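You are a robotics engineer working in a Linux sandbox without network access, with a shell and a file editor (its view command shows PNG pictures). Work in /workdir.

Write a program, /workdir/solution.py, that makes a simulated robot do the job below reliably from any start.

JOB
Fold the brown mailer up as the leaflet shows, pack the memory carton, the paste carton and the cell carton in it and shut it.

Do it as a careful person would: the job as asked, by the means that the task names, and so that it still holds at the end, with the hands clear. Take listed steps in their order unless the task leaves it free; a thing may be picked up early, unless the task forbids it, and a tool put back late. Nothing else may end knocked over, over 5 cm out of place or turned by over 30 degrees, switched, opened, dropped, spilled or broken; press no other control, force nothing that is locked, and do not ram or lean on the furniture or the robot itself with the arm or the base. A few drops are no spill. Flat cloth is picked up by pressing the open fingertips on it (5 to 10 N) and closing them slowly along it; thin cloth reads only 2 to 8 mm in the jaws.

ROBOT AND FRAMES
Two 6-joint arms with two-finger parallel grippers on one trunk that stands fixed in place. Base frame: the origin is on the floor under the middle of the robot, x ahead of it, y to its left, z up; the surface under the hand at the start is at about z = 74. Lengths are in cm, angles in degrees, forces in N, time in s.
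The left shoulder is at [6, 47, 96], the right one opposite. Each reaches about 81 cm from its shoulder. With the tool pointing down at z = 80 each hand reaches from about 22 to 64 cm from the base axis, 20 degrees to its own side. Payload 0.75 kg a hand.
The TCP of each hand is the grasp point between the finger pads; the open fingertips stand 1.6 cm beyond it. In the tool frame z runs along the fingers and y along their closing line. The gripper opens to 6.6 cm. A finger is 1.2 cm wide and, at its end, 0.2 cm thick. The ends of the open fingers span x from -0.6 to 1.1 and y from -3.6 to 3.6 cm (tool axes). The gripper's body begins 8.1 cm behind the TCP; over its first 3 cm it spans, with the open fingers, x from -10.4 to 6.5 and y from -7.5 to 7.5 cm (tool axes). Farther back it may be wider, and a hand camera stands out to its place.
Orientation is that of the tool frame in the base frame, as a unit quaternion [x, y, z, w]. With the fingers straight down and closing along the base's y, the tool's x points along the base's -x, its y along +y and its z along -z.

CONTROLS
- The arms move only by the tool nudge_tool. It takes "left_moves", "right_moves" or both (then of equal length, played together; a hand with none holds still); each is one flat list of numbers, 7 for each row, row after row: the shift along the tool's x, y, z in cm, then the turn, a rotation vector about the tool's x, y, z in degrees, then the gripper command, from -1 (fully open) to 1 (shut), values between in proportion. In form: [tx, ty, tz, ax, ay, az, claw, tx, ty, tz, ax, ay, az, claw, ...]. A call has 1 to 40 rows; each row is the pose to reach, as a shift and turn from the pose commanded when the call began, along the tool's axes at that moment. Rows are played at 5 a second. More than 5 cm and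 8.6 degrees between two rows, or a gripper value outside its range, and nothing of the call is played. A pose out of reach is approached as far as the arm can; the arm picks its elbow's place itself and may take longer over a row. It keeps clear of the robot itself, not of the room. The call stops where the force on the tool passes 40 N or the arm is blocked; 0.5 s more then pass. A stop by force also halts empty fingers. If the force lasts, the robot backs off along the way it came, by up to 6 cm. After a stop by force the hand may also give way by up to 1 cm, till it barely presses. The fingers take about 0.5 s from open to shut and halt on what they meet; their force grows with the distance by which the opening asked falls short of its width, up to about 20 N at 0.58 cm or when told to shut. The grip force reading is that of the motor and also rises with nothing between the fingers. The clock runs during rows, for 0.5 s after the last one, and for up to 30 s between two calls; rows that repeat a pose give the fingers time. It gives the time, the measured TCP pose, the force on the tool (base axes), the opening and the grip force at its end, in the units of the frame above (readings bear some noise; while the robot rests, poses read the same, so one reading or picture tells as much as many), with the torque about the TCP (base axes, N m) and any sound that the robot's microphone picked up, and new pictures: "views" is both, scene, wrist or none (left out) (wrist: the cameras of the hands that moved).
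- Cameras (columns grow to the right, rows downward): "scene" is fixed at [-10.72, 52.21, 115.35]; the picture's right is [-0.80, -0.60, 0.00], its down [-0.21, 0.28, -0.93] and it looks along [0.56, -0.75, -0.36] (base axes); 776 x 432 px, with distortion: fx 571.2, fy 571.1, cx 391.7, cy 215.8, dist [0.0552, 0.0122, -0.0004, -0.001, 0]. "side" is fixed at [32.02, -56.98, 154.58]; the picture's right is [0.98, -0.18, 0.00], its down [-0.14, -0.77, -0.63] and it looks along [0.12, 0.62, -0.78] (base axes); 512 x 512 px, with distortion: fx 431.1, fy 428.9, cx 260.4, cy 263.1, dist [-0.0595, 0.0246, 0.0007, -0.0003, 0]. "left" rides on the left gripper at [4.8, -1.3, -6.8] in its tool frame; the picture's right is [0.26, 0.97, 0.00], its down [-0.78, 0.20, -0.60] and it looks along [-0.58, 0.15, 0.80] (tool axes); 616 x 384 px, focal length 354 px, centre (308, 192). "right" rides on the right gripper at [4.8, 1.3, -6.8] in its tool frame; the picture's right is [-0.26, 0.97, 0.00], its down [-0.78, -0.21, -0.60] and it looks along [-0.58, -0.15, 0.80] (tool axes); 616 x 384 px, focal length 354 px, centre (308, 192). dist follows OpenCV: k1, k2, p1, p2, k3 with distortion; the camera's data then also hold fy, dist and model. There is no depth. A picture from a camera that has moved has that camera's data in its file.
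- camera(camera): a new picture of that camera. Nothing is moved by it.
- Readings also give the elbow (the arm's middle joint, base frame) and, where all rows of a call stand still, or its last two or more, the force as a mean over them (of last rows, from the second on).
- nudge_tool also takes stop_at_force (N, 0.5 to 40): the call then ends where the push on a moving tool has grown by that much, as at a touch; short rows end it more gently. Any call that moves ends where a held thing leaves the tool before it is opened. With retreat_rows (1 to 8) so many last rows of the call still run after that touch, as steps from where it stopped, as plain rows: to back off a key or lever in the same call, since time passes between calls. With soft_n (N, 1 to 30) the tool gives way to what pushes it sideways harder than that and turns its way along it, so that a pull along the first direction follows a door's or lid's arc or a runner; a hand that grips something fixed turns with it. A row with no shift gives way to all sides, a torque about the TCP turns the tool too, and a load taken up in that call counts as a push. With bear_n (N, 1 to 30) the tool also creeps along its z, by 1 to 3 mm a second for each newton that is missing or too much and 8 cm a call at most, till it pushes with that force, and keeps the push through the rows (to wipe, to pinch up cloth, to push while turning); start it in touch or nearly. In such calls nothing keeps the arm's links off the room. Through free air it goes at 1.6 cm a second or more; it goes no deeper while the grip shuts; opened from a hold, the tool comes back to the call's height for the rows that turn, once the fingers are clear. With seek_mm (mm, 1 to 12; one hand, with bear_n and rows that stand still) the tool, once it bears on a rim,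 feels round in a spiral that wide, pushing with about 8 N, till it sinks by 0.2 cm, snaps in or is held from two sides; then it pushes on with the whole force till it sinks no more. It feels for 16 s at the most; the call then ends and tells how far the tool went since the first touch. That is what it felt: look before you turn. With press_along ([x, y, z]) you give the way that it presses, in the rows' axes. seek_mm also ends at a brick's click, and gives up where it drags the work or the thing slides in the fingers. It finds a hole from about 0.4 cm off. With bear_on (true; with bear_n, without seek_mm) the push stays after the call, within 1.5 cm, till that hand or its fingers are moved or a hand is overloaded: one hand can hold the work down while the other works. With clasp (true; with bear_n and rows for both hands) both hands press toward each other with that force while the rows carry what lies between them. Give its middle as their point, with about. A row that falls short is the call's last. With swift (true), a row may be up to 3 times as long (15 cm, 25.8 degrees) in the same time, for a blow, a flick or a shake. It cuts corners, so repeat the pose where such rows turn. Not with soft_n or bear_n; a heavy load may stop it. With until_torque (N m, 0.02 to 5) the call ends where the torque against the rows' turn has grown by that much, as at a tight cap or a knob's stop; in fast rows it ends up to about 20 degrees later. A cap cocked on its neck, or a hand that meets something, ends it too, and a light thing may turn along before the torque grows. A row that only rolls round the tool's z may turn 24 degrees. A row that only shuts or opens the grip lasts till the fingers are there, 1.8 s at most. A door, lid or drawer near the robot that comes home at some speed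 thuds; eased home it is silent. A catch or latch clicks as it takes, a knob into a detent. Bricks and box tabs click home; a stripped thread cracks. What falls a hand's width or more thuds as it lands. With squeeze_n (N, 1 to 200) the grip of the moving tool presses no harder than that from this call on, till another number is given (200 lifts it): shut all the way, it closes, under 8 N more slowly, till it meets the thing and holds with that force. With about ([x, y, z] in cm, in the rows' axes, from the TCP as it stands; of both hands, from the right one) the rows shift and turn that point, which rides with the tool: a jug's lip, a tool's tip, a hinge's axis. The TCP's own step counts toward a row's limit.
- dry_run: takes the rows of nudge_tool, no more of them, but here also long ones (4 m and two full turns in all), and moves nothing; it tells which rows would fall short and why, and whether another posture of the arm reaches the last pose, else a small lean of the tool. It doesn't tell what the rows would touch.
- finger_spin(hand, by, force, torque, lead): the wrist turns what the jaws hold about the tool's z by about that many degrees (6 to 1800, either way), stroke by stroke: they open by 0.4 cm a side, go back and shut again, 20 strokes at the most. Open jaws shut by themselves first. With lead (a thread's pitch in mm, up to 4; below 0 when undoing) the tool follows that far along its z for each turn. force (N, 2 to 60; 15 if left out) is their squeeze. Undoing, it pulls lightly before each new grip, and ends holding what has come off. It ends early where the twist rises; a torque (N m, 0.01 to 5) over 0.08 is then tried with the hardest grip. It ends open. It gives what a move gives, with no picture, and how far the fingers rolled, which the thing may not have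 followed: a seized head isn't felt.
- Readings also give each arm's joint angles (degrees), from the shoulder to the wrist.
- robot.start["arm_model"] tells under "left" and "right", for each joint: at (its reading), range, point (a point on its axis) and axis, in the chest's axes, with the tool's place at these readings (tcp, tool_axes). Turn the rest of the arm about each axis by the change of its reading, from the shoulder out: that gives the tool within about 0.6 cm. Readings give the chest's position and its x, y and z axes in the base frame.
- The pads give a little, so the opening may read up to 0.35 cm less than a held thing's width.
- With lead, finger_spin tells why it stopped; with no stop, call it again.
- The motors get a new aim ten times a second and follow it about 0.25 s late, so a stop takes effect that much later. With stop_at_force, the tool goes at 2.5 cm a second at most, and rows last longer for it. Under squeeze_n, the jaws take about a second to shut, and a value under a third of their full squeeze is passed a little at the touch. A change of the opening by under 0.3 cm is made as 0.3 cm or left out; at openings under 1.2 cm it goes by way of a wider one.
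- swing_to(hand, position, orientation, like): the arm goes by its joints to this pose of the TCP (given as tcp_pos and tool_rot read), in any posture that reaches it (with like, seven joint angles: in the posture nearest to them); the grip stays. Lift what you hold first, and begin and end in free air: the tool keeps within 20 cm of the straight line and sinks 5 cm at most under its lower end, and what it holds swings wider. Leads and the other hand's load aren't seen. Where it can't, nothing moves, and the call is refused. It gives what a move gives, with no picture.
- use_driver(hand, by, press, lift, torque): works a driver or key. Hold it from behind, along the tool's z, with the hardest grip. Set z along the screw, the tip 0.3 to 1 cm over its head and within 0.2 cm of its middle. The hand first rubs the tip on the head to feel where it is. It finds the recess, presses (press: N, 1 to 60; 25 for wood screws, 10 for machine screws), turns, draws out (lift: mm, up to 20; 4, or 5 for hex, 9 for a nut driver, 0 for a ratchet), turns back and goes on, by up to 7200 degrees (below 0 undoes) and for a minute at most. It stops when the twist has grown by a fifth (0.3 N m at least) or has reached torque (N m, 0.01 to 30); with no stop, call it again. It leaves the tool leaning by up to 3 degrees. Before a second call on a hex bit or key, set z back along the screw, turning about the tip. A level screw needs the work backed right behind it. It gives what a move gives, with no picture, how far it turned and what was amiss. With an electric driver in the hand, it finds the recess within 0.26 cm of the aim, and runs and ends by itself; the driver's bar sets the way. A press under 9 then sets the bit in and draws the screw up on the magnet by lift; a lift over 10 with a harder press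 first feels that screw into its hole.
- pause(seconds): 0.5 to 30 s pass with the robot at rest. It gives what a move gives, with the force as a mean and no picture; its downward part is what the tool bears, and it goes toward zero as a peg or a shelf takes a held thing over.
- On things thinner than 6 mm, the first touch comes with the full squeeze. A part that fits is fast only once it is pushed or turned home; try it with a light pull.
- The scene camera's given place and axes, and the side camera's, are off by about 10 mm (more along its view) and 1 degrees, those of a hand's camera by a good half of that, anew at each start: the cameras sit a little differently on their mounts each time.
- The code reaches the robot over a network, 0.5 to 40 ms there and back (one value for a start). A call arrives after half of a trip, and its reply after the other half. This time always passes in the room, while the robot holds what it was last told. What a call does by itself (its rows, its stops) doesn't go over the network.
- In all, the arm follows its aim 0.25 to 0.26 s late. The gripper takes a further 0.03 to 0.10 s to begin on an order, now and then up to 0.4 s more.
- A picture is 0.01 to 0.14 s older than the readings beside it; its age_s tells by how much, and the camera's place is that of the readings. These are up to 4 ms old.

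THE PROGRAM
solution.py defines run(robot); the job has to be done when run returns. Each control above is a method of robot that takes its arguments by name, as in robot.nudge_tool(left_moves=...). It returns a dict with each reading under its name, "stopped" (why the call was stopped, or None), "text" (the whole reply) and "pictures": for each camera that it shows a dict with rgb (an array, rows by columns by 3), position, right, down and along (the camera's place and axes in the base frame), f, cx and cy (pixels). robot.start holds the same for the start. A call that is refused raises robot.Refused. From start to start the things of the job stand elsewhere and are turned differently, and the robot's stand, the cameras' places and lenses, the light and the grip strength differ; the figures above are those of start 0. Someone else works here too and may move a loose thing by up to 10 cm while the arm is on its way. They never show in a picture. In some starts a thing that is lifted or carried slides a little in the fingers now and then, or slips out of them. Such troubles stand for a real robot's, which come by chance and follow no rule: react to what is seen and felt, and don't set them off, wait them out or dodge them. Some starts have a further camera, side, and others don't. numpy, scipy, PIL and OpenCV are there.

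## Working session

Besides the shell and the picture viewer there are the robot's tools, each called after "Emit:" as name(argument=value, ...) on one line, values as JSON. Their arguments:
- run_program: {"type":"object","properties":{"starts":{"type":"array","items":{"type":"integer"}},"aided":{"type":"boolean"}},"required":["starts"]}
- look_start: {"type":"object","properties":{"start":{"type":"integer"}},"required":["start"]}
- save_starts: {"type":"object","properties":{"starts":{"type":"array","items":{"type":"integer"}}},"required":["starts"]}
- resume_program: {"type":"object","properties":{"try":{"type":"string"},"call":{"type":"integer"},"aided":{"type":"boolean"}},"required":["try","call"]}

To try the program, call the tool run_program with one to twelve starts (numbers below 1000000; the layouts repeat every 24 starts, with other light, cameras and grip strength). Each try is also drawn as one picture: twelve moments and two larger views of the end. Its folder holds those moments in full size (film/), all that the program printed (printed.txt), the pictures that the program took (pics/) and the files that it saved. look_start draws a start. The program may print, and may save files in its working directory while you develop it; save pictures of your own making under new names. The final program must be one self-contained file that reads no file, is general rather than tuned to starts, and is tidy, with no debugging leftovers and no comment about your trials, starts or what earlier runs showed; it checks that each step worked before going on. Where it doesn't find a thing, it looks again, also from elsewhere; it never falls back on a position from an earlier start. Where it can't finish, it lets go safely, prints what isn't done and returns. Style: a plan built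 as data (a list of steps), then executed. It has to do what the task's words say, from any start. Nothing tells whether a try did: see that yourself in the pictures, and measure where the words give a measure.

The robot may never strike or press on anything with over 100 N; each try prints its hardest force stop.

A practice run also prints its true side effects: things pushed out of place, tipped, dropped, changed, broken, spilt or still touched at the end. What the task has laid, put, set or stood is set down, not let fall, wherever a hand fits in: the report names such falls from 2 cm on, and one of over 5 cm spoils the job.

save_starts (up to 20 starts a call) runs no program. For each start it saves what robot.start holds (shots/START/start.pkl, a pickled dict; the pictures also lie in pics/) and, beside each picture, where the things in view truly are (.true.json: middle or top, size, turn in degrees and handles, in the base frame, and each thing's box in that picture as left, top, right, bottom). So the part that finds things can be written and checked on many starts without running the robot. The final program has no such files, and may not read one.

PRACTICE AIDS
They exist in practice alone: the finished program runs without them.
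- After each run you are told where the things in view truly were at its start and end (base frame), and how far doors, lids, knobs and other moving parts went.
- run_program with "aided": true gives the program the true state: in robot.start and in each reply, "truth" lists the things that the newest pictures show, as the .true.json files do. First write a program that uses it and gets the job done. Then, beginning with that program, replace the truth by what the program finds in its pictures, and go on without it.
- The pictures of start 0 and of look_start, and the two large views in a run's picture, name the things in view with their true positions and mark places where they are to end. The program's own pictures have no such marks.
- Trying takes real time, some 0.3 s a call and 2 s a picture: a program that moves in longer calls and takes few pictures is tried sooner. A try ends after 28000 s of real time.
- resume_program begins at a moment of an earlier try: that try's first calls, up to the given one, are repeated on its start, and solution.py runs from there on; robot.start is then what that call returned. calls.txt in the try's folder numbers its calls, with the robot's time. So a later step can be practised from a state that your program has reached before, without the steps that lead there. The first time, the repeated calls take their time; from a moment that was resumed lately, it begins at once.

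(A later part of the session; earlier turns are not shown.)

Emit:
run_program(starts=[264,267,269,271,273,275,277,282,285,286])

```text
start 264: the program ran to its end; ended at 1167 s after 616 calls; force stops 0; side effects: none; picture: runs/084_start264/film.png
truly, at the start (base frame, cm): brown mailer middle [33.9, -15.0, 74.1], turned -105.0 degrees; memory carton middle [50.4, 12.8, 74.8], turned 21.0 degrees; brown mailer inside top [34.2, -15.1, 74.3], turned -105.0 degrees; paste carton middle [37.6, 14.4, 74.9], turned -171.0 degrees; cell carton middle [57.0, -0.1, 74.8], turned 2.0 degrees; brown mailer right back ear middle [38.9, -27.5, 74.1], turned to 0.0 degrees (shut 90.0, open 0.0); brown mailer right outer wall middle [30.7, -26.6, 74.1], turned to -0.0 degrees (shut 90.0, open 0.0); brown mailer back wall middle [41.9, -17.2, 74.1], turned to -0.0 degrees (shut 90.0, open 0.0); brown mailer right wall top middle [29.8, -29.9, 74.1], turned to -0.0 degrees (shut 90.0, open 0.0); brown mailer right front ear middle [23.2, -23.2, 74.1], turned to -0.0 degrees (shut 90.0, open 0.0); brown mailer right inner wall middle [28.9, -33.2, 74.1], turned to -0.0 degrees (shut 90.0, open 0.0); brown mailer right lid wing middle [47.1, -29.0, 74.1], turned to 0.0 degrees (shut 90.0, open 0.0); brown mailer front wall middle [25.9, -12.8, 74.1], turned to 0.0 degrees (shut 90.0, open 0.0); brown mailer lid middle [49.7, -19.3, 74.1], turned to -0.0 degrees (shut 90.0, open 0.0); brown mailer left back ear middle [44.6, -6.8, 74.1], turned to 0.0 degrees (shut 90.0, open 0.0); brown mailer left outer wall middle [37.0, -3.4, 74.1], turned to -0.0 degrees (shut 90.0, open 0.0)
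truly, at the end (base frame, cm): brown mailer right wall top middle [41.9, -18.7, 80.4], turned to 92.5 degrees (shut 90.0, open 0.0); brown mailer left wall top middle [41.0, -1.7, 80.4], turned to 93.3 degrees (shut 90.0, open 0.0); brown mailer right outer wall middle [41.9, -19.0, 77.3], turned to 89.6 degrees (shut 90.0, open 0.0); brown mailer right lid wing middle [42.0, -17.8, 77.9], turned to 91.7 degrees (shut 90.0, open 0.0); brown mailer right inner wall middle [41.8, -18.3, 77.4], turned to 86.9 degrees (shut 90.0, open 0.0); brown mailer left outer wall middle [41.0, -1.4, 77.3], turned to 89.6 degrees (shut 90.0, open 0.0); brown mailer left inner wall middle [41.0, -2.1, 77.3], turned to 86.1 degrees (shut 90.0, open 0.0); brown mailer left lid wing middle [41.2, -2.7, 77.9], turned to 94.7 degrees (shut 90.0, open 0.0); brown mailer lid middle [41.5, -10.2, 80.2], turned to 91.5 degrees (shut 90.0, open 0.0); brown mailer front wall middle [36.2, -10.5, 77.3], turned to 89.3 degrees (shut 90.0, open 0.0); brown mailer tuck flap middle [36.5, -10.5, 77.2], turned to 88.1 degrees (shut 90.0, open 0.0); brown mailer back wall middle [46.5, -9.9, 77.3], turned to 91.1 degrees (shut 90.0, open 0.0); washing basket middle [40.0, -64.0, 75.7], turned -90.0 degrees; screen cloth middle [44.0, -66.5, 76.4], its own corners [[37.0, -57.5, 74.5], [35.1, -64.0, 74.5], [51.7, -70.8, 77.8], [50.3, -61.3, 76.7]], 29% lying open
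truly, parts that move: brown mailer right back ear turns from 90 (shut) to 0 (open) degrees: 0 at the start, -20.1 to 150.5 on the way, 89.4 at the end; brown mailer right outer wall turns from 90 (shut) to 0 (open) degrees: -0 at the start, -0 to 90.4 on the way, 89.6 at the end; brown mailer back wall turns from 90 (shut) to 0 (open) degrees: -0 at the start, -0 to 92.7 on the way, 91.1 at the end; brown mailer right wall top turns from 90 (shut) to 0 (open) degrees: -0 at the start, -0 to 97.1 on the way, 92.5 at the end; brown mailer right front ear turns from 90 (shut) to 0 (open) degrees: -0 at the start, -6.7 to 158.9 on the way, 89.5 at the end; brown mailer right inner wall turns from 90 (shut) to 0 (open) degrees: -0 at the start, -0 to 117.8 on the way, 86.9 at the end; brown mailer right lid wing turns from 90 (shut) to 0 (open) degrees: 0 at the start, -0.4 to 155.8 on the way, 91.7 at the end; brown mailer front wall turns from 90 (shut) to 0 (open) degrees: 0 at the start, 0 to 139.3 on the way, 89.3 at the end
Trouble with 'move the cartons out of the way': the memory carton isn't between the fingers.
Trouble with 'move the cartons out of the way': the memory carton has been moved.
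The mailer is folded, packed and shut.

start 267: the program ran to its end; ended at 1319 s after 739 calls; force stops 0; side effects: none; picture: runs/084_start267/film.png
truly, at the start (base frame, cm): brown mailer middle [41.8, -16.0, 74.1], turned 123.0 degrees; memory carton middle [35.2, 18.8, 74.8], turned -90.0 degrees; brown mailer inside top [41.4, -16.2, 74.3], turned 123.0 degrees; paste carton middle [58.5, 9.2, 74.9], turned -135.0 degrees; cell carton middle [46.0, 19.9, 74.8], turned -157.0 degrees; brown mailer right inner wall middle [31.6, -0.1, 74.1], turned to -0.0 degrees (shut 90.0, open 0.0); brown mailer right back ear middle [29.1, -11.4, 74.1], turned to 0.0 degrees (shut 90.0, open 0.0); brown mailer right front ear middle [42.8, -2.5, 74.1], turned to -0.0 degrees (shut 90.0, open 0.0); brown mailer right wall top middle [33.4, -3.0, 74.1], turned to -0.0 degrees (shut 90.0, open 0.0); brown mailer right outer wall middle [35.3, -5.9, 74.1], turned to -0.0 degrees (shut 90.0, open 0.0); brown mailer right lid wing middle [22.5, -16.5, 74.1], turned to 0.0 degrees (shut 90.0, open 0.0); brown mailer back wall middle [34.8, -20.5, 74.1], turned to -0.0 degrees (shut 90.0, open 0.0); brown mailer lid middle [27.9, -24.9, 74.1], turned to -0.0 degrees (shut 90.0, open 0.0); brown mailer tuck flap middle [21.4, -29.1, 74.1], turned to -0.0 degrees (shut 90.0, open 0.0); brown mailer front wall middle [48.7, -11.5, 74.1], turned to 0.0 degrees (shut 90.0, open 0.0); brown mailer left back ear middle [40.7, -29.5, 74.1], turned to 0.0 degrees (shut 90.0, open 0.0)
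truly, at the end (base frame, cm): brown mailer left wall top middle [41.2, -1.2, 80.4], turned to 93.1 degrees (shut 90.0, open 0.0); brown mailer right wall top middle [41.4, -18.2, 80.4], turned to 92.5 degrees (shut 90.0, open 0.0); brown mailer left outer wall middle [41.2, -0.8, 77.3], turned to 89.6 degrees (shut 90.0, open 0.0); brown mailer left lid wing middle [41.4, -2.1, 77.9], turned to 93.7 degrees (shut 90.0, open 0.0); brown mailer left inner wall middle [41.2, -1.6, 77.3], turned to 86.2 degrees (shut 90.0, open 0.0); brown mailer right outer wall middle [41.4, -18.6, 77.3], turned to 89.6 degrees (shut 90.0, open 0.0); brown mailer right inner wall middle [41.4, -17.8, 77.4], turned to 86.8 degrees (shut 90.0, open 0.0); brown mailer right lid wing middle [41.5, -17.2, 77.9], turned to 93.9 degrees (shut 90.0, open 0.0); brown mailer lid middle [41.3, -9.7, 80.2], turned to 91.5 degrees (shut 90.0, open 0.0); brown mailer front wall middle [36.1, -9.8, 77.3], turned to 89.2 degrees (shut 90.0, open 0.0); brown mailer tuck flap middle [36.4, -9.8, 77.2], turned to 88.1 degrees (shut 90.0, open 0.0); brown mailer back wall middle [46.4, -9.6, 77.3], turned to 91.2 degrees (shut 90.0, open 0.0); washing basket middle [40.0, -59.0, 75.7], turned -90.0 degrees; screen cloth middle [44.0, -61.5, 76.4], its own corners [[36.9, -52.5, 74.5], [35.0, -59.0, 74.5], [51.7, -65.8, 77.8], [50.2, -56.3, 76.7]], 29% lying open; cloth tray middle [63.5, -62.0, 75.2], turned -90.0 degrees
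truly, parts that move: brown mailer right inner wall turns from 90 (shut) to 0 (open) degrees: -0 at the start, -0 to 115.9 on the way, 86.8 at the end; brown mailer right back ear turns from 90 (shut) to 0 (open) degrees: 0 at the start, -21.6 to 147.2 on the way, 89.4 at the end; brown mailer right front ear turns from 90 (shut) to 0 (open) degrees: -0 at the start, -10.9 to 150.5 on the way, 89.4 at the end; brown mailer right wall top turns from 90 (shut) to 0 (open) degrees: -0 at the start, -0 to 97.8 on the way, 92.5 at the end; brown mailer right outer wall turns from 90 (shut) to 0 (open) degrees: -0 at the start, -0 to 90.4 on the way, 89.6 at the end; brown mailer right lid wing turns from 90 (shut) to 0 (open) degrees: 0 at the start, 0 to 158.6 on the way, 93.9 at the end; brown mailer back wall turns from 90 (shut) to 0 (open) degrees: -0 at the start, -0 to 92.7 on the way, 91.2 at the end; brown mailer lid turns from 90 (shut) to 0 (open) degrees: -0 at the start, -5.1 to 91.5 on the way, 91.5 at the end
The mailer is folded, packed and shut.

start 269: the program ran to its end; ended at 1208 s after 628 calls; force stops 1, the hardest at 40 N; side effects: none; picture: runs/084_start269/film.png
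truly, at the start (base frame, cm): brown mailer middle [40.8, -9.3, 74.1], turned -173.0 degrees; memory carton middle [60.7, 5.8, 74.8], turned -107.0 degrees; brown mailer inside top [40.8, -9.7, 74.3], turned -173.0 degrees; paste carton middle [38.6, 7.7, 74.9], turned -23.0 degrees; cell carton middle [47.4, 10.9, 74.8], turned -94.0 degrees; brown mailer front wall middle [39.8, -1.1, 74.1], turned to 0.0 degrees (shut 90.0, open 0.0); brown mailer right front ear middle [29.1, -2.5, 74.1], turned to -0.0 degrees (shut 90.0, open 0.0); brown mailer back wall middle [41.8, -17.5, 74.1], turned to -0.0 degrees (shut 90.0, open 0.0); brown mailer right back ear middle [31.1, -18.7, 74.1], turned to 0.0 degrees (shut 90.0, open 0.0); brown mailer right lid wing middle [32.9, -26.8, 74.1], turned to 0.0 degrees (shut 90.0, open 0.0); brown mailer lid middle [42.8, -25.6, 74.1], turned to -0.0 degrees (shut 90.0, open 0.0); brown mailer right outer wall middle [28.9, -10.7, 74.1], turned to -0.0 degrees (shut 90.0, open 0.0); brown mailer tuck flap middle [43.7, -33.3, 74.1], turned to -0.0 degrees (shut 90.0, open 0.0); brown mailer right wall top middle [25.4, -11.2, 74.1], turned to -0.0 degrees (shut 90.0, open 0.0); brown mailer left front ear middle [50.4, 0.1, 74.1], turned to -0.0 degrees (shut 90.0, open 0.0); brown mailer left back ear middle [52.4, -16.1, 74.1], turned to 0.0 degrees (shut 90.0, open 0.0)
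truly, at the end (base frame, cm): brown mailer left wall top middle [42.2, -0.8, 80.4], turned to 93.1 degrees (shut 90.0, open 0.0); brown mailer right wall top middle [41.8, -17.8, 80.4], turned to 92.3 degrees (shut 90.0, open 0.0); brown mailer left outer wall middle [42.2, -0.5, 77.3], turned to 89.6 degrees (shut 90.0, open 0.0); brown mailer left lid wing middle [42.3, -1.8, 77.9], turned to 93.9 degrees (shut 90.0, open 0.0); brown mailer right outer wall middle [41.8, -18.2, 77.3], turned to 89.6 degrees (shut 90.0, open 0.0); brown mailer right inner wall middle [41.8, -17.4, 77.4], turned to 87.0 degrees (shut 90.0, open 0.0); brown mailer right lid wing middle [42.0, -16.8, 77.9], turned to 94.1 degrees (shut 90.0, open 0.0); brown mailer lid middle [42.0, -9.3, 80.2], turned to 91.5 degrees (shut 90.0, open 0.0); brown mailer front wall middle [36.8, -9.2, 77.3], turned to 89.3 degrees (shut 90.0, open 0.0); brown mailer tuck flap middle [37.1, -9.2, 77.2], turned to 88.1 degrees (shut 90.0, open 0.0); brown mailer back wall middle [47.1, -9.4, 77.3], turned to 91.2 degrees (shut 90.0, open 0.0); washing basket middle [40.0, -64.0, 75.7], turned -90.0 degrees; screen cloth middle [44.0, -66.5, 76.4], its own corners [[37.0, -57.5, 74.5], [35.1, -64.0, 74.5], [51.7, -70.8, 77.8], [50.3, -61.3, 76.7]], 29% lying open
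truly, parts that move: brown mailer front wall turns from 90 (shut) to 0 (open) degrees: 0 at the start, 0 to 141.7 on the way, 89.3 at the end; brown mailer right front ear turns from 90 (shut) to 0 (open) degrees: -0 at the start, -12.7 to 155.1 on the way, 89.5 at the end; brown mailer back wall turns from 90 (shut) to 0 (open) degrees: -0 at the start, -0 to 92.7 on the way, 91.2 at the end; brown mailer right back ear turns from 90 (shut) to 0 (open) degrees: 0 at the start, -22.1 to 150.1 on the way, 89.4 at the end; brown mailer right lid wing turns from 90 (shut) to 0 (open) degrees: 0 at the start, -0.5 to 158.8 on the way, 94.1 at the end; brown mailer lid turns from 90 (shut) to 0 (open) degrees: -0 at the start, -5.2 to 91.5 on the way, 91.5 at the end; brown mailer right outer wall turns from 90 (shut) to 0 (open) degrees: -0 at the start, -0 to 90.4 on the way, 89.6 at the end; brown mailer tuck flap turns from 90 (shut) to 0 (open) degrees: -0 at the start, -0.6 to 125.5 on the way, 88.1 at the end
Trouble with 'bring the mailer to its place': stopped in row 5 (right hand): the force on the tool passed its limit at 40 N (the readings are from after the stop); the commanded pose is now the measured one.
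The mailer is folded, packed and shut.

start 271: the program ran to its end; ended at 1210 s after 611 calls; force stops 0; side effects: none; picture: runs/084_start271/film.png
truly, at the start (base frame, cm): brown mailer middle [37.2, -32.1, 74.1], turned -80.0 degrees; memory carton middle [27.0, 2.5, 74.8], turned 147.0 degrees; brown mailer inside top [37.6, -32.0, 74.3], turned -80.0 degrees; paste carton middle [38.1, -2.0, 74.9], turned -87.0 degrees; cell carton middle [55.1, -9.4, 74.8], turned 73.0 degrees; brown mailer left inner wall middle [34.0, -13.5, 74.1], turned to -0.0 degrees (shut 90.0, open 0.0); brown mailer left wall top middle [34.6, -16.8, 74.1], turned to -0.0 degrees (shut 90.0, open 0.0); brown mailer left outer wall middle [35.1, -20.2, 74.1], turned to -0.0 degrees (shut 90.0, open 0.0); brown mailer left front ear middle [27.3, -22.9, 74.1], turned to -0.0 degrees (shut 90.0, open 0.0); brown mailer right outer wall middle [39.2, -43.9, 74.1], turned to -0.0 degrees (shut 90.0, open 0.0); brown mailer left back ear middle [43.4, -20.1, 74.1], turned to 0.0 degrees (shut 90.0, open 0.0); brown mailer right wall top middle [39.8, -47.3, 74.1], turned to -0.0 degrees (shut 90.0, open 0.0); brown mailer right back ear middle [47.0, -41.3, 74.1], turned to 0.0 degrees (shut 90.0, open 0.0); brown mailer right front ear middle [31.0, -44.1, 74.1], turned to -0.0 degrees (shut 90.0, open 0.0); brown mailer right inner wall middle [40.4, -50.7, 74.1], turned to -0.0 degrees (shut 90.0, open 0.0); brown mailer back wall middle [45.4, -30.7, 74.1], turned to -0.0 degrees (shut 90.0, open 0.0)
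truly, at the end (base frame, cm): brown mailer right wall top middle [41.5, -18.3, 80.4], turned to 92.3 degrees (shut 90.0, open 0.0); brown mailer left wall top middle [41.4, -1.2, 80.4], turned to 92.8 degrees (shut 90.0, open 0.0); brown mailer right outer wall middle [41.5, -18.6, 77.3], turned to 89.6 degrees (shut 90.0, open 0.0); brown mailer left outer wall middle [41.4, -0.9, 77.3], turned to 89.6 degrees (shut 90.0, open 0.0); brown mailer right inner wall middle [41.5, -17.9, 77.4], turned to 87.1 degrees (shut 90.0, open 0.0); brown mailer right lid wing middle [41.7, -17.3, 77.9], turned to 94.7 degrees (shut 90.0, open 0.0); brown mailer left inner wall middle [41.4, -1.6, 77.4], turned to 86.5 degrees (shut 90.0, open 0.0); brown mailer left lid wing middle [41.6, -2.2, 77.9], turned to 94.5 degrees (shut 90.0, open 0.0); brown mailer lid middle [41.5, -9.8, 80.2], turned to 91.5 degrees (shut 90.0, open 0.0); brown mailer front wall middle [36.3, -9.8, 77.3], turned to 89.2 degrees (shut 90.0, open 0.0); brown mailer back wall middle [46.6, -9.7, 77.3], turned to 91.2 degrees (shut 90.0, open 0.0); leaflet middle [77.8, -14.1, 87.3], turned -70.0 degrees
truly, parts that move: brown mailer left inner wall turns from 90 (shut) to 0 (open) degrees: -0 at the start, -0.1 to 116.4 on the way, 86.5 at the end; brown mailer left wall top turns from 90 (shut) to 0 (open) degrees: -0 at the start, -0 to 98.3 on the way, 92.8 at the end; brown mailer left outer wall turns from 90 (shut) to 0 (open) degrees: -0 at the start, -0.1 to 90.5 on the way, 89.6 at the end; brown mailer left front ear turns from 90 (shut) to 0 (open) degrees: -0 at the start, -14.9 to 164.6 on the way, 90 at the end; brown mailer right outer wall turns from 90 (shut) to 0 (open) degrees: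 -0 at the start, -0 to 90.4 on the way, 89.6 at the end; brown mailer left back ear turns from 90 (shut) to 0 (open) degrees: 0 at the start, -19.2 to 157.2 on the way, 89.5 at the end; brown mailer right wall top turns from 90 (shut) to 0 (open) degrees: -0 at the start, -0 to 96.6 on the way, 92.3 at the end; brown mailer right back ear turns from 90 (shut) to 0 (open) degrees: 0 at the start, -20.4 to 152.7 on the way, 89.4 at the end
The mailer is folded, packed and shut.

start 273: the program ran to its end; ended at 1119 s after 566 calls; force stops 0; side effects: none; picture: runs/084_start273/film.png
truly, at the start (base frame, cm): brown mailer middle [45.4, -26.7, 74.1], turned -97.0 degrees; memory carton middle [30.1, 1.6, 74.8], turned 68.0 degrees; brown mailer inside top [45.8, -26.8, 74.3], turned -97.0 degrees; paste carton middle [41.4, 2.6, 74.9], turned 59.0 degrees; cell carton middle [50.4, 9.8, 74.8], turned -113.0 degrees; brown mailer front wall middle [37.2, -25.7, 74.1], turned to 0.0 degrees (shut 90.0, open 0.0); brown mailer right front ear middle [36.0, -36.4, 74.1], turned to -0.0 degrees (shut 90.0, open 0.0); brown mailer right outer wall middle [43.9, -38.6, 74.1], turned to -0.0 degrees (shut 90.0, open 0.0); brown mailer left inner wall middle [47.7, -8.0, 74.1], turned to -0.0 degrees (shut 90.0, open 0.0); brown mailer right wall top middle [43.5, -42.1, 74.1], turned to -0.0 degrees (shut 90.0, open 0.0); brown mailer left front ear middle [38.6, -15.0, 74.1], turned to -0.0 degrees (shut 90.0, open 0.0); brown mailer right inner wall middle [43.0, -45.4, 74.1], turned to -0.0 degrees (shut 90.0, open 0.0); brown mailer left wall top middle [47.3, -11.3, 74.1], turned to -0.0 degrees (shut 90.0, open 0.0); brown mailer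 right back ear middle [52.1, -38.4, 74.1], turned to 0.0 degrees (shut 90.0, open 0.0); brown mailer back wall middle [53.6, -27.7, 74.1], turned to -0.0 degrees (shut 90.0, open 0.0); brown mailer left outer wall middle [46.9, -14.8, 74.1], turned to -0.0 degrees (shut 90.0, open 0.0)
truly, at the end (base frame, cm): brown mailer right wall top middle [40.7, -18.4, 80.4], turned to 92.7 degrees (shut 90.0, open 0.0); brown mailer left wall top middle [41.9, -1.4, 80.4], turned to 92.9 degrees (shut 90.0, open 0.0); brown mailer right outer wall middle [40.6, -18.7, 77.3], turned to 89.6 degrees (shut 90.0, open 0.0); brown mailer right lid wing middle [40.9, -17.5, 77.9], turned to 93.9 degrees (shut 90.0, open 0.0); brown mailer right inner wall middle [40.7, -18.0, 77.4], turned to 86.6 degrees (shut 90.0, open 0.0); brown mailer left outer wall middle [41.9, -1.1, 77.3], turned to 89.6 degrees (shut 90.0, open 0.0); brown mailer left inner wall middle [41.8, -1.8, 77.4], turned to 86.5 degrees (shut 90.0, open 0.0); brown mailer left lid wing middle [41.9, -2.4, 77.9], turned to 94.6 degrees (shut 90.0, open 0.0); brown mailer lid middle [41.3, -9.9, 80.2], turned to 91.5 degrees (shut 90.0, open 0.0); brown mailer front wall middle [36.1, -9.6, 77.3], turned to 89.2 degrees (shut 90.0, open 0.0); brown mailer tuck flap middle [36.4, -9.6, 77.2], turned to 88.1 degrees (shut 90.0, open 0.0); brown mailer back wall middle [46.3, -10.3, 77.3], turned to 91.1 degrees (shut 90.0, open 0.0); washing basket middle [40.0, -69.0, 75.7], turned -90.0 degrees; screen cloth middle [44.0, -71.5, 76.4], its own corners [[36.9, -62.5, 74.5], [35.0, -69.0, 74.5], [51.7, -75.8, 77.8], [50.2, -66.3, 76.7]], 29% lying open
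truly, parts that move: brown mailer front wall turns from 90 (shut) to 0 (open) degrees: 0 at the start, 0 to 141.8 on the way, 89.2 at the end; brown mailer right front ear turns from 90 (shut) to 0 (open) degrees: -0 at the start, -13 to 158 on the way, 89.4 at the end; brown mailer right outer wall turns from 90 (shut) to 0 (open) degrees: -0 at the start, -0 to 90.4 on the way, 89.6 at the end; brown mailer left inner wall turns from 90 (shut) to 0 (open) degrees: -0 at the start, -0 to 114.8 on the way, 86.5 at the end; brown mailer right wall top turns from 90 (shut) to 0 (open) degrees: -0 at the start, -0 to 98.1 on the way, 92.7 at the end; brown mailer left front ear turns from 90 (shut) to 0 (open) degrees: -0 at the start, -11 to 159.4 on the way, 89.5 at the end; brown mailer right inner wall turns from 90 (shut) to 0 (open) degrees: -0 at the start, -0 to 115.1 on the way, 86.6 at the end; brown mailer left wall top turns from 90 (shut) to 0 (open) degrees: -0 at the start, -0 to 98.1 on the way, 92.9 at the end
The mailer is folded, packed and shut.

start 275: the program ran to its end; ended at 1180 s after 617 calls; force stops 0; side effects: none; picture: runs/084_start275/film.png
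truly, at the start (base frame, cm): brown mailer middle [45.0, -25.1, 74.1], turned -153.0 degrees; memory carton middle [25.7, -5.9, 74.8], turned 119.0 degrees; brown mailer inside top [45.2, -25.5, 74.3], turned -153.0 degrees; paste carton middle [36.5, 3.0, 74.9], turned -98.0 degrees; cell carton middle [48.9, -0.4, 74.8], turned 79.0 degrees; brown mailer right outer wall middle [34.3, -30.5, 74.1], turned to -0.0 degrees (shut 90.0, open 0.0); brown mailer right wall top middle [31.2, -32.1, 74.1], turned to -0.0 degrees (shut 90.0, open 0.0); brown mailer right back ear middle [39.1, -37.2, 74.1], turned to 0.0 degrees (shut 90.0, open 0.0); brown mailer right inner wall middle [28.1, -33.6, 74.1], turned to -0.0 degrees (shut 90.0, open 0.0); brown mailer right front ear middle [31.7, -22.6, 74.1], turned to -0.0 degrees (shut 90.0, open 0.0); brown mailer back wall middle [48.7, -32.5, 74.1], turned to -0.0 degrees (shut 90.0, open 0.0); brown mailer front wall middle [41.3, -17.7, 74.1], turned to 0.0 degrees (shut 90.0, open 0.0); brown mailer right lid wing middle [43.4, -44.3, 74.1], turned to 0.0 degrees (shut 90.0, open 0.0); brown mailer lid middle [52.4, -39.8, 74.1], turned to -0.0 degrees (shut 90.0, open 0.0); brown mailer left back ear middle [58.3, -27.6, 74.1], turned to 0.0 degrees (shut 90.0, open 0.0); brown mailer left outer wall middle [55.7, -19.7, 74.1], turned to -0.0 degrees (shut 90.0, open 0.0)
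truly, at the end (base frame, cm): brown mailer left wall top middle [40.6, -1.3, 80.4], turned to 93.5 degrees (shut 90.0, open 0.0); brown mailer right wall top middle [41.1, -18.3, 80.4], turned to 92.9 degrees (shut 90.0, open 0.0); brown mailer left outer wall middle [40.6, -1.0, 77.3], turned to 89.6 degrees (shut 90.0, open 0.0); brown mailer right outer wall middle [41.2, -18.6, 77.3], turned to 89.6 degrees (shut 90.0, open 0.0); brown mailer right lid wing middle [41.3, -17.5, 77.9], turned to 89.8 degrees (shut 90.0, open 0.0); brown mailer left lid wing middle [40.7, -2.3, 77.9], turned to 94.2 degrees (shut 90.0, open 0.0); brown mailer left inner wall middle [40.6, -1.7, 77.3], turned to 85.8 degrees (shut 90.0, open 0.0); brown mailer right inner wall middle [41.1, -17.9, 77.4], turned to 86.4 degrees (shut 90.0, open 0.0); brown mailer lid middle [40.9, -9.8, 80.2], turned to 91.5 degrees (shut 90.0, open 0.0); brown mailer front wall middle [35.7, -10.0, 77.3], turned to 89.3 degrees (shut 90.0, open 0.0); brown mailer tuck flap middle [36.0, -10.0, 77.2], turned to 88.1 degrees (shut 90.0, open 0.0); brown mailer back wall middle [45.9, -9.6, 77.3], turned to 91.1 degrees (shut 90.0, open 0.0)
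truly, parts that move: brown mailer right outer wall turns from 90 (shut) to 0 (open) degrees: -0 at the start, -0 to 90.4 on the way, 89.6 at the end; brown mailer right wall top turns from 90 (shut) to 0 (open) degrees: -0 at the start, -0 to 98.1 on the way, 92.9 at the end; brown mailer right back ear turns from 90 (shut) to 0 (open) degrees: 0 at the start, -22.5 to 146.4 on the way, 89.4 at the end; brown mailer right inner wall turns from 90 (shut) to 0 (open) degrees: -0 at the start, -0 to 113.1 on the way, 86.4 at the end; brown mailer right front ear turns from 90 (shut) to 0 (open) degrees: -0 at the start, -10.1 to 160.4 on the way, 89.4 at the end; brown mailer back wall turns from 90 (shut) to 0 (open) degrees: -0 at the start, -0 to 92.7 on the way, 91.1 at the end; brown mailer front wall turns from 90 (shut) to 0 (open) degrees: 0 at the start, 0 to 140.7 on the way, 89.3 at the end; brown mailer right lid wing turns from 90 (shut) to 0 (open) degrees: 0 at the start, -0.1 to 152.1 on the way, 89.8 at the end
Trouble with 'move the cartons out of the way': the paste carton isn't between the fingers.
Trouble with 'move the cartons out of the way': the paste carton has been moved.
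The mailer is folded, packed and shut.

start 277: the program ran to its end; ended at 1197 s after 612 calls; force stops 0; side effects: none; picture: runs/084_start277/film.png
truly, at the start (base frame, cm): brown mailer middle [34.8, -31.0, 74.1], turned -99.0 degrees; memory carton middle [36.7, -1.4, 74.8], turned -50.0 degrees; brown mailer inside top [35.2, -31.1, 74.3], turned -99.0 degrees; paste carton middle [55.8, -3.4, 74.9], turned 89.0 degrees; cell carton middle [46.1, -6.4, 74.8], turned -87.0 degrees; brown mailer right back ear middle [41.2, -42.8, 74.1], turned to 0.0 degrees (shut 90.0, open 0.0); brown mailer right outer wall middle [33.0, -42.9, 74.1], turned to -0.0 degrees (shut 90.0, open 0.0); brown mailer back wall middle [43.0, -32.2, 74.1], turned to -0.0 degrees (shut 90.0, open 0.0); brown mailer right wall top middle [32.5, -46.3, 74.1], turned to -0.0 degrees (shut 90.0, open 0.0); brown mailer right lid wing middle [49.5, -43.3, 74.1], turned to 0.0 degrees (shut 90.0, open 0.0); brown mailer right inner wall middle [32.0, -49.7, 74.1], turned to -0.0 degrees (shut 90.0, open 0.0); brown mailer lid middle [51.0, -33.4, 74.1], turned to -0.0 degrees (shut 90.0, open 0.0); brown mailer right front ear middle [25.1, -40.4, 74.1], turned to -0.0 degrees (shut 90.0, open 0.0); brown mailer front wall middle [26.6, -29.8, 74.1], turned to 0.0 degrees (shut 90.0, open 0.0); brown mailer left back ear middle [44.4, -21.6, 74.1], turned to 0.0 degrees (shut 90.0, open 0.0); brown mailer left outer wall middle [36.6, -19.1, 74.1], turned to -0.0 degrees (shut 90.0, open 0.0)
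truly, at the end (base frame, cm): brown mailer right wall top middle [40.8, -19.0, 80.4], turned to 92.8 degrees (shut 90.0, open 0.0); brown mailer left wall top middle [40.9, -1.9, 80.4], turned to 93.5 degrees (shut 90.0, open 0.0); brown mailer right outer wall middle [40.8, -19.3, 77.3], turned to 89.6 degrees (shut 90.0, open 0.0); brown mailer right lid wing middle [41.0, -18.0, 77.9], turned to 93.5 degrees (shut 90.0, open 0.0); brown mailer right inner wall middle [40.8, -18.6, 77.4], turned to 86.5 degrees (shut 90.0, open 0.0); brown mailer left outer wall middle [40.9, -1.6, 77.3], turned to 89.6 degrees (shut 90.0, open 0.0); brown mailer left inner wall middle [40.9, -2.3, 77.3], turned to 85.8 degrees (shut 90.0, open 0.0); brown mailer left lid wing middle [41.0, -2.9, 77.9], turned to 94.5 degrees (shut 90.0, open 0.0); brown mailer lid middle [40.9, -10.4, 80.2], turned to 91.5 degrees (shut 90.0, open 0.0); brown mailer front wall middle [35.7, -10.4, 77.3], turned to 89.3 degrees (shut 90.0, open 0.0); brown mailer tuck flap middle [36.0, -10.4, 77.2], turned to 88.1 degrees (shut 90.0, open 0.0); brown mailer back wall middle [45.9, -10.5, 77.3], turned to 91.1 degrees (shut 90.0, open 0.0)
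truly, parts that move: brown mailer right back ear turns from 90 (shut) to 0 (open) degrees: 0 at the start, -21.4 to 146.7 on the way, 89.4 at the end; brown mailer right outer wall turns from 90 (shut) to 0 (open) degrees: -0 at the start, -0 to 90.4 on the way, 89.6 at the end; brown mailer back wall turns from 90 (shut) to 0 (open) degrees: -0 at the start, -0 to 92.7 on the way, 91.1 at the end; brown mailer right wall top turns from 90 (shut) to 0 (open) degrees: -0 at the start, -0 to 97.9 on the way, 92.8 at the end; brown mailer right lid wing turns from 90 (shut) to 0 (open) degrees: 0 at the start, 0 to 157.8 on the way, 93.5 at the end; brown mailer right inner wall turns from 90 (shut) to 0 (open) degrees: -0 at the start, -0 to 112.2 on the way, 86.5 at the end; brown mailer lid turns from 90 (shut) to 0 (open) degrees: -0 at the start, -5.1 to 91.5 on the way, 91.5 at the end; brown mailer right front ear turns from 90 (shut) to 0 (open) degrees: -0 at the start, -14.8 to 158 on the way, 89.4 at the end
The mailer is folded, packed and shut.

start 282: the program ran to its end; ended at 1234 s after 620 calls; force stops 1, the hardest at 40 N; side effects: none; picture: runs/084_start282/film.png
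truly, at the start (base frame, cm): brown mailer middle [35.2, -33.4, 74.1], turned -154.0 degrees; memory carton middle [30.4, -6.1, 74.8], turned 165.0 degrees; brown mailer inside top [35.3, -33.8, 74.3], turned -154.0 degrees; paste carton middle [38.1, 3.7, 74.9], turned -128.0 degrees; cell carton middle [55.1, -6.4, 74.8], turned 76.0 degrees; brown mailer front wall middle [31.5, -26.0, 74.1], turned to 0.0 degrees (shut 90.0, open 0.0); brown mailer right outer wall middle [24.4, -38.7, 74.1], turned to -0.0 degrees (shut 90.0, open 0.0); brown mailer right front ear middle [21.9, -30.9, 74.1], turned to -0.0 degrees (shut 90.0, open 0.0); brown mailer back wall middle [38.9, -40.8, 74.1], turned to -0.0 degrees (shut 90.0, open 0.0); brown mailer left front ear middle [41.1, -21.3, 74.1], turned to -0.0 degrees (shut 90.0, open 0.0); brown mailer right wall top middle [21.3, -40.3, 74.1], turned to -0.0 degrees (shut 90.0, open 0.0); brown mailer right back ear middle [29.2, -45.5, 74.1], turned to 0.0 degrees (shut 90.0, open 0.0); brown mailer right inner wall middle [18.3, -41.8, 74.1], turned to -0.0 degrees (shut 90.0, open 0.0); brown mailer left outer wall middle [45.9, -28.0, 74.1], turned to -0.0 degrees (shut 90.0, open 0.0); brown mailer left back ear middle [48.4, -35.9, 74.1], turned to 0.0 degrees (shut 90.0, open 0.0); brown mailer left wall top middle [49.0, -26.5, 74.1], turned to -0.0 degrees (shut 90.0, open 0.0)
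truly, at the end (base frame, cm): brown mailer right wall top middle [41.0, -18.8, 80.4], turned to 92.3 degrees (shut 90.0, open 0.0); brown mailer left wall top middle [41.3, -1.8, 80.4], turned to 93.1 degrees (shut 90.0, open 0.0); brown mailer right outer wall middle [41.0, -19.1, 77.3], turned to 89.6 degrees (shut 90.0, open 0.0); brown mailer left outer wall middle [41.3, -1.4, 77.3], turned to 89.6 degrees (shut 90.0, open 0.0); brown mailer right lid wing middle [41.2, -17.9, 77.9], turned to 92.8 degrees (shut 90.0, open 0.0); brown mailer right inner wall middle [41.0, -18.4, 77.4], turned to 87.0 degrees (shut 90.0, open 0.0); brown mailer left inner wall middle [41.3, -2.2, 77.3], turned to 86.3 degrees (shut 90.0, open 0.0); brown mailer left lid wing middle [41.4, -2.8, 77.9], turned to 94.8 degrees (shut 90.0, open 0.0); brown mailer lid middle [41.2, -10.3, 80.2], turned to 91.5 degrees (shut 90.0, open 0.0); brown mailer front wall middle [36.0, -10.2, 77.3], turned to 89.3 degrees (shut 90.0, open 0.0); brown mailer tuck flap middle [36.3, -10.2, 77.2], turned to 88.1 degrees (shut 90.0, open 0.0); brown mailer back wall middle [46.3, -10.4, 77.3], turned to 91.1 degrees (shut 90.0, open 0.0)
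truly, parts that move: brown mailer front wall turns from 90 (shut) to 0 (open) degrees: 0 at the start, 0 to 140.7 on the way, 89.3 at the end; brown mailer right outer wall turns from 90 (shut) to 0 (open) degrees: -0 at the start, -0 to 90.4 on the way, 89.6 at the end; brown mailer right front ear turns from 90 (shut) to 0 (open) degrees: -0 at the start, -9.9 to 155.5 on the way, 89.4 at the end; brown mailer back wall turns from 90 (shut) to 0 (open) degrees: -0 at the start, -0 to 92.7 on the way, 91.1 at the end; brown mailer left front ear turns from 90 (shut) to 0 (open) degrees: -0 at the start, -8.6 to 164.8 on the way, 89.5 at the end; brown mailer right wall top turns from 90 (shut) to 0 (open) degrees: -0 at the start, -0.1 to 97.6 on the way, 92.3 at the end; brown mailer right back ear turns from 90 (shut) to 0 (open) degrees: 0 at the start, -20.7 to 152.1 on the way, 89.4 at the end; brown mailer right inner wall turns from 90 (shut) to 0 (open) degrees: -0 at the start, -0 to 117.8 on the way, 87 at the end
Trouble with 'bring the mailer to its place': the mailer has been moved.
Trouble with 'bring the mailer to its place': stopped in row 13 (right hand): the force on the tool passed its limit at 40 N (the readings are from after the stop); the commanded pose is now the measured one.
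The mailer is folded, packed and shut.

start 285: the program ran to its end; ended at 1197 s after 606 calls; force stops 0; side effects: none; picture: runs/084_start285/film.png
truly, at the start (base frame, cm): brown mailer middle [37.4, -30.7, 74.1], turned -78.0 degrees; memory carton middle [28.0, -1.7, 74.8], turned 27.0 degrees; brown mailer inside top [37.8, -30.6, 74.3], turned -78.0 degrees; paste carton middle [51.2, -3.7, 74.9], turned 102.0 degrees; cell carton middle [59.6, -4.8, 74.8], turned -177.0 degrees; brown mailer front wall middle [29.3, -32.5, 74.1], turned to 0.0 degrees (shut 90.0, open 0.0); brown mailer right front ear middle [31.7, -42.9, 74.1], turned to -0.0 degrees (shut 90.0, open 0.0); brown mailer left front ear middle [27.1, -21.9, 74.1], turned to -0.0 degrees (shut 90.0, open 0.0); brown mailer right outer wall middle [39.9, -42.4, 74.1], turned to -0.0 degrees (shut 90.0, open 0.0); brown mailer right wall top middle [40.7, -45.8, 74.1], turned to -0.0 degrees (shut 90.0, open 0.0); brown mailer left outer wall middle [34.8, -19.0, 74.1], turned to -0.0 degrees (shut 90.0, open 0.0); brown mailer back wall middle [45.5, -28.9, 74.1], turned to -0.0 degrees (shut 90.0, open 0.0); brown mailer right inner wall middle [41.4, -49.1, 74.1], turned to -0.0 degrees (shut 90.0, open 0.0); brown mailer right back ear middle [47.6, -39.5, 74.1], turned to 0.0 degrees (shut 90.0, open 0.0); brown mailer left wall top middle [34.1, -15.6, 74.1], turned to -0.0 degrees (shut 90.0, open 0.0); brown mailer left back ear middle [43.1, -18.4, 74.1], turned to 0.0 degrees (shut 90.0, open 0.0)
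truly, at the end (base frame, cm): brown mailer right wall top middle [40.1, -18.8, 80.4], turned to 91.8 degrees (shut 90.0, open 0.0); brown mailer left wall top middle [41.1, -1.8, 80.4], turned to 92.8 degrees (shut 90.0, open 0.0); brown mailer right outer wall middle [40.1, -19.1, 77.3], turned to 89.6 degrees (shut 90.0, open 0.0); brown mailer right lid wing middle [40.3, -17.8, 77.9], turned to 94.6 degrees (shut 90.0, open 0.0); brown mailer left outer wall middle [41.1, -1.5, 77.3], turned to 89.6 degrees (shut 90.0, open 0.0); brown mailer left lid wing middle [41.2, -2.7, 77.9], turned to 92.2 degrees (shut 90.0, open 0.0); brown mailer left inner wall middle [41.0, -2.2, 77.4], turned to 86.5 degrees (shut 90.0, open 0.0); brown mailer lid middle [40.6, -10.3, 80.2], turned to 91.5 degrees (shut 90.0, open 0.0); brown mailer front wall middle [35.4, -10.0, 77.3], turned to 89.3 degrees (shut 90.0, open 0.0); brown mailer tuck flap middle [35.7, -10.0, 77.2], turned to 88.1 degrees (shut 90.0, open 0.0); brown mailer back wall middle [45.7, -10.6, 77.3], turned to 91.1 degrees (shut 90.0, open 0.0); leaflet middle [75.5, -22.1, 87.3], turned -91.0 degrees
truly, parts that move: brown mailer front wall turns from 90 (shut) to 0 (open) degrees: 0 at the start, 0 to 141.7 on the way, 89.3 at the end; brown mailer right front ear turns from 90 (shut) to 0 (open) degrees: -0 at the start, -12.7 to 156.9 on the way, 89.4 at the end; brown mailer left front ear turns from 90 (shut) to 0 (open) degrees: -0 at the start, -10.8 to 164 on the way, 90 at the end; brown mailer right outer wall turns from 90 (shut) to 0 (open) degrees: -0 at the start, -0 to 90.4 on the way, 89.6 at the end; brown mailer right wall top turns from 90 (shut) to 0 (open) degrees: -0 at the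 start, -0 to 96.2 on the way, 91.8 at the end; brown mailer left outer wall turns from 90 (shut) to 0 (open) degrees: -0 at the start, -0.2 to 90.4 on the way, 89.6 at the end; brown mailer back wall turns from 90 (shut) to 0 (open) degrees: -0 at the start, -0 to 92.7 on the way, 91.1 at the end; brown mailer right inner wall turns from 90 (shut) to 0 (open) degrees: -0 at the start, -0 to 118.4 on the way, 86.9 at the end
The mailer is folded, packed and shut.

start 286: the program ran to its end; ended at 1235 s after 623 calls; force stops 0; side effects: none; picture: runs/084_start286/film.png
truly, at the start (base frame, cm): brown mailer middle [54.2, -21.3, 74.1], turned 150.0 degrees; memory carton middle [50.5, -0.1, 74.8], turned -12.0 degrees; brown mailer inside top [54.0, -21.6, 74.3], turned 150.0 degrees; paste carton middle [46.5, 9.6, 74.9], turned 168.0 degrees; cell carton middle [58.7, 13.4, 74.8], turned 2.0 degrees; brown mailer right back ear middle [40.8, -22.9, 74.1], turned to 0.0 degrees (shut 90.0, open 0.0); brown mailer right outer wall middle [43.8, -15.2, 74.1], turned to -0.0 degrees (shut 90.0, open 0.0); brown mailer right wall top middle [40.8, -13.5, 74.1], turned to -0.0 degrees (shut 90.0, open 0.0); brown mailer right inner wall middle [37.9, -11.7, 74.1], turned to -0.0 degrees (shut 90.0, open 0.0); brown mailer right lid wing middle [37.3, -30.4, 74.1], turned to 0.0 degrees (shut 90.0, open 0.0); brown mailer back wall middle [50.0, -28.5, 74.1], turned to -0.0 degrees (shut 90.0, open 0.0); brown mailer right front ear middle [49.1, -8.8, 74.1], turned to -0.0 degrees (shut 90.0, open 0.0); brown mailer lid middle [45.9, -35.5, 74.1], turned to -0.0 degrees (shut 90.0, open 0.0); brown mailer front wall middle [58.4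, -14.2, 74.1], turned to 0.0 degrees (shut 90.0, open 0.0); brown mailer tuck flap middle [41.9, -42.2, 74.1], turned to -0.0 degrees (shut 90.0, open 0.0); brown mailer left back ear middle [59.3, -33.8, 74.1], turned to 0.0 degrees (shut 90.0, open 0.0)
truly, at the end (base frame, cm): brown mailer right wall top middle [40.7, -19.0, 80.4], turned to 92.4 degrees (shut 90.0, open 0.0); brown mailer left wall top middle [40.7, -2.0, 80.4], turned to 92.5 degrees (shut 90.0, open 0.0); brown mailer right outer wall middle [40.7, -19.4, 77.3], turned to 89.6 degrees (shut 90.0, open 0.0); brown mailer right lid wing middle [40.9, -18.1, 77.9], turned to 94.2 degrees (shut 90.0, open 0.0); brown mailer right inner wall middle [40.7, -18.7, 77.4], turned to 86.9 degrees (shut 90.0, open 0.0); brown mailer left outer wall middle [40.7, -1.7, 77.3], turned to 89.6 degrees (shut 90.0, open 0.0); brown mailer left lid wing middle [40.9, -3.0, 77.9], turned to 93.8 degrees (shut 90.0, open 0.0); brown mailer left inner wall middle [40.7, -2.4, 77.4], turned to 86.8 degrees (shut 90.0, open 0.0); brown mailer lid middle [40.8, -10.5, 80.2], turned to 91.5 degrees (shut 90.0, open 0.0); brown mailer front wall middle [35.5, -10.5, 77.3], turned to 89.2 degrees (shut 90.0, open 0.0); brown mailer tuck flap middle [35.8, -10.5, 77.2], turned to 88.1 degrees (shut 90.0, open 0.0); brown mailer back wall middle [45.8, -10.5, 77.3], turned to 91.2 degrees (shut 90.0, open 0.0); washing basket middle [45.0, -69.0, 75.7], turned -90.0 degrees; screen cloth middle [49.0, -71.5, 76.4], its own corners [[41.9, -62.5, 74.5], [40.0, -69.0, 74.5], [56.7, -75.8, 77.8], [55.2, -66.3, 76.7]], 29% lying open
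truly, parts that move: brown mailer right back ear turns from 90 (shut) to 0 (open) degrees: 0 at the start, -20.6 to 148.5 on the way, 89.4 at the end; brown mailer right outer wall turns from 90 (shut) to 0 (open) degrees: -0 at the start, -0 to 90.4 on the way, 89.6 at the end; brown mailer right wall top turns from 90 (shut) to 0 (open) degrees: -0 at the start, -0 to 97.4 on the way, 92.4 at the end; brown mailer right inner wall turns from 90 (shut) to 0 (open) degrees: -0 at the start, -0 to 116.8 on the way, 86.9 at the end; brown mailer right lid wing turns from 90 (shut) to 0 (open) degrees: 0 at the start, 0 to 159.1 on the way, 94.2 at the end; brown mailer back wall turns from 90 (shut) to 0 (open) degrees: -0 at the start, -0 to 92.7 on the way, 91.2 at the end; brown mailer right front ear turns from 90 (shut) to 0 (open) degrees: -0 at the start, -9.3 to 156.5 on the way, 89.4 at the end; brown mailer lid turns from 90 (shut) to 0 (open) degrees: -0 at the start, -5.4 to 91.5 on the way, 91.5 at the end
The mailer is folded, packed and shut.
```

```bash
cd /workdir; ls runs/084_start264 runs/084_start264/film; ls runs/084_start264/pics | wc -l; cat dev/pc.py
```

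```text
runs/084_start264:
calls.txt
film
film.png
pics
printed.txt
solution.py

runs/084_start264/film:
00_0s.png
01_110s.png
02_210s.png
03_378s.png
04_484s.png
05_638s.png
06_740s.png
07_882s.png
08_978s.png
09_1034s.png
10_1081s.png
11_1167s.png
488
# pc.py run cols scale call... : tile the pictures of camera calls of a pure run
import cv2,glob,sys,numpy as np
run=glob.glob('/workdir/runs/'+sys.argv[1])[0];cols=int(sys.argv[2]);sc=float(sys.argv[3])
calls=[int(l.split()[0]) for l in open(run+'/calls.txt') if 'camera' in l]
fs=[f for f in sorted(glob.glob(run+'/pics/*.png')) if not f.split('/')[-1].startswith('000')]
assert len(fs)==len(calls),(len(fs),len(calls))
M=dict(zip(calls,fs));ims=[]
for a in sys.argv[4:]:
    crop=None
    if '@' in a: a,c=a.split('@');crop=list(map(int,c.split(',')))
    for n in (range(int(a.split('-')[0]),int(a.split('-')[1])+1) if '-' in a else [int(a)]):
        if n in M:
            i=cv2.imread(M[n])
            if crop: i=i[crop[1]:crop[3],crop[0]:crop[2]]
            k=sc*616/i.shape[1] if i.shape[1]>=i.shape[0]*1.6 else sc*384/i.shape[0]
            i=cv2.resize(i,None,fx=k,fy=k,interpolation=cv2.INTER_CUBIC)
            ims.append(cv2.putText(i,f"{n} {M[n].split('_')[-1][:-4]}",(5,18),0,.6,(0,255,255),2))
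H=max(i.shape[0] for i in ims);W=max(i.shape[1] for i in ims);ims=[cv2.copyMakeBorder(i,0,H-i.shape[0],0,W-i.shape[1],0) for i in ims]
while len(ims)%cols: ims.append(np.zeros_like(ims[0]))
cv2.imwrite('/tmp/m.png',np.vstack([np.hstack(ims[i:i+cols]) for i in range(0,len(ims),cols)]))
```

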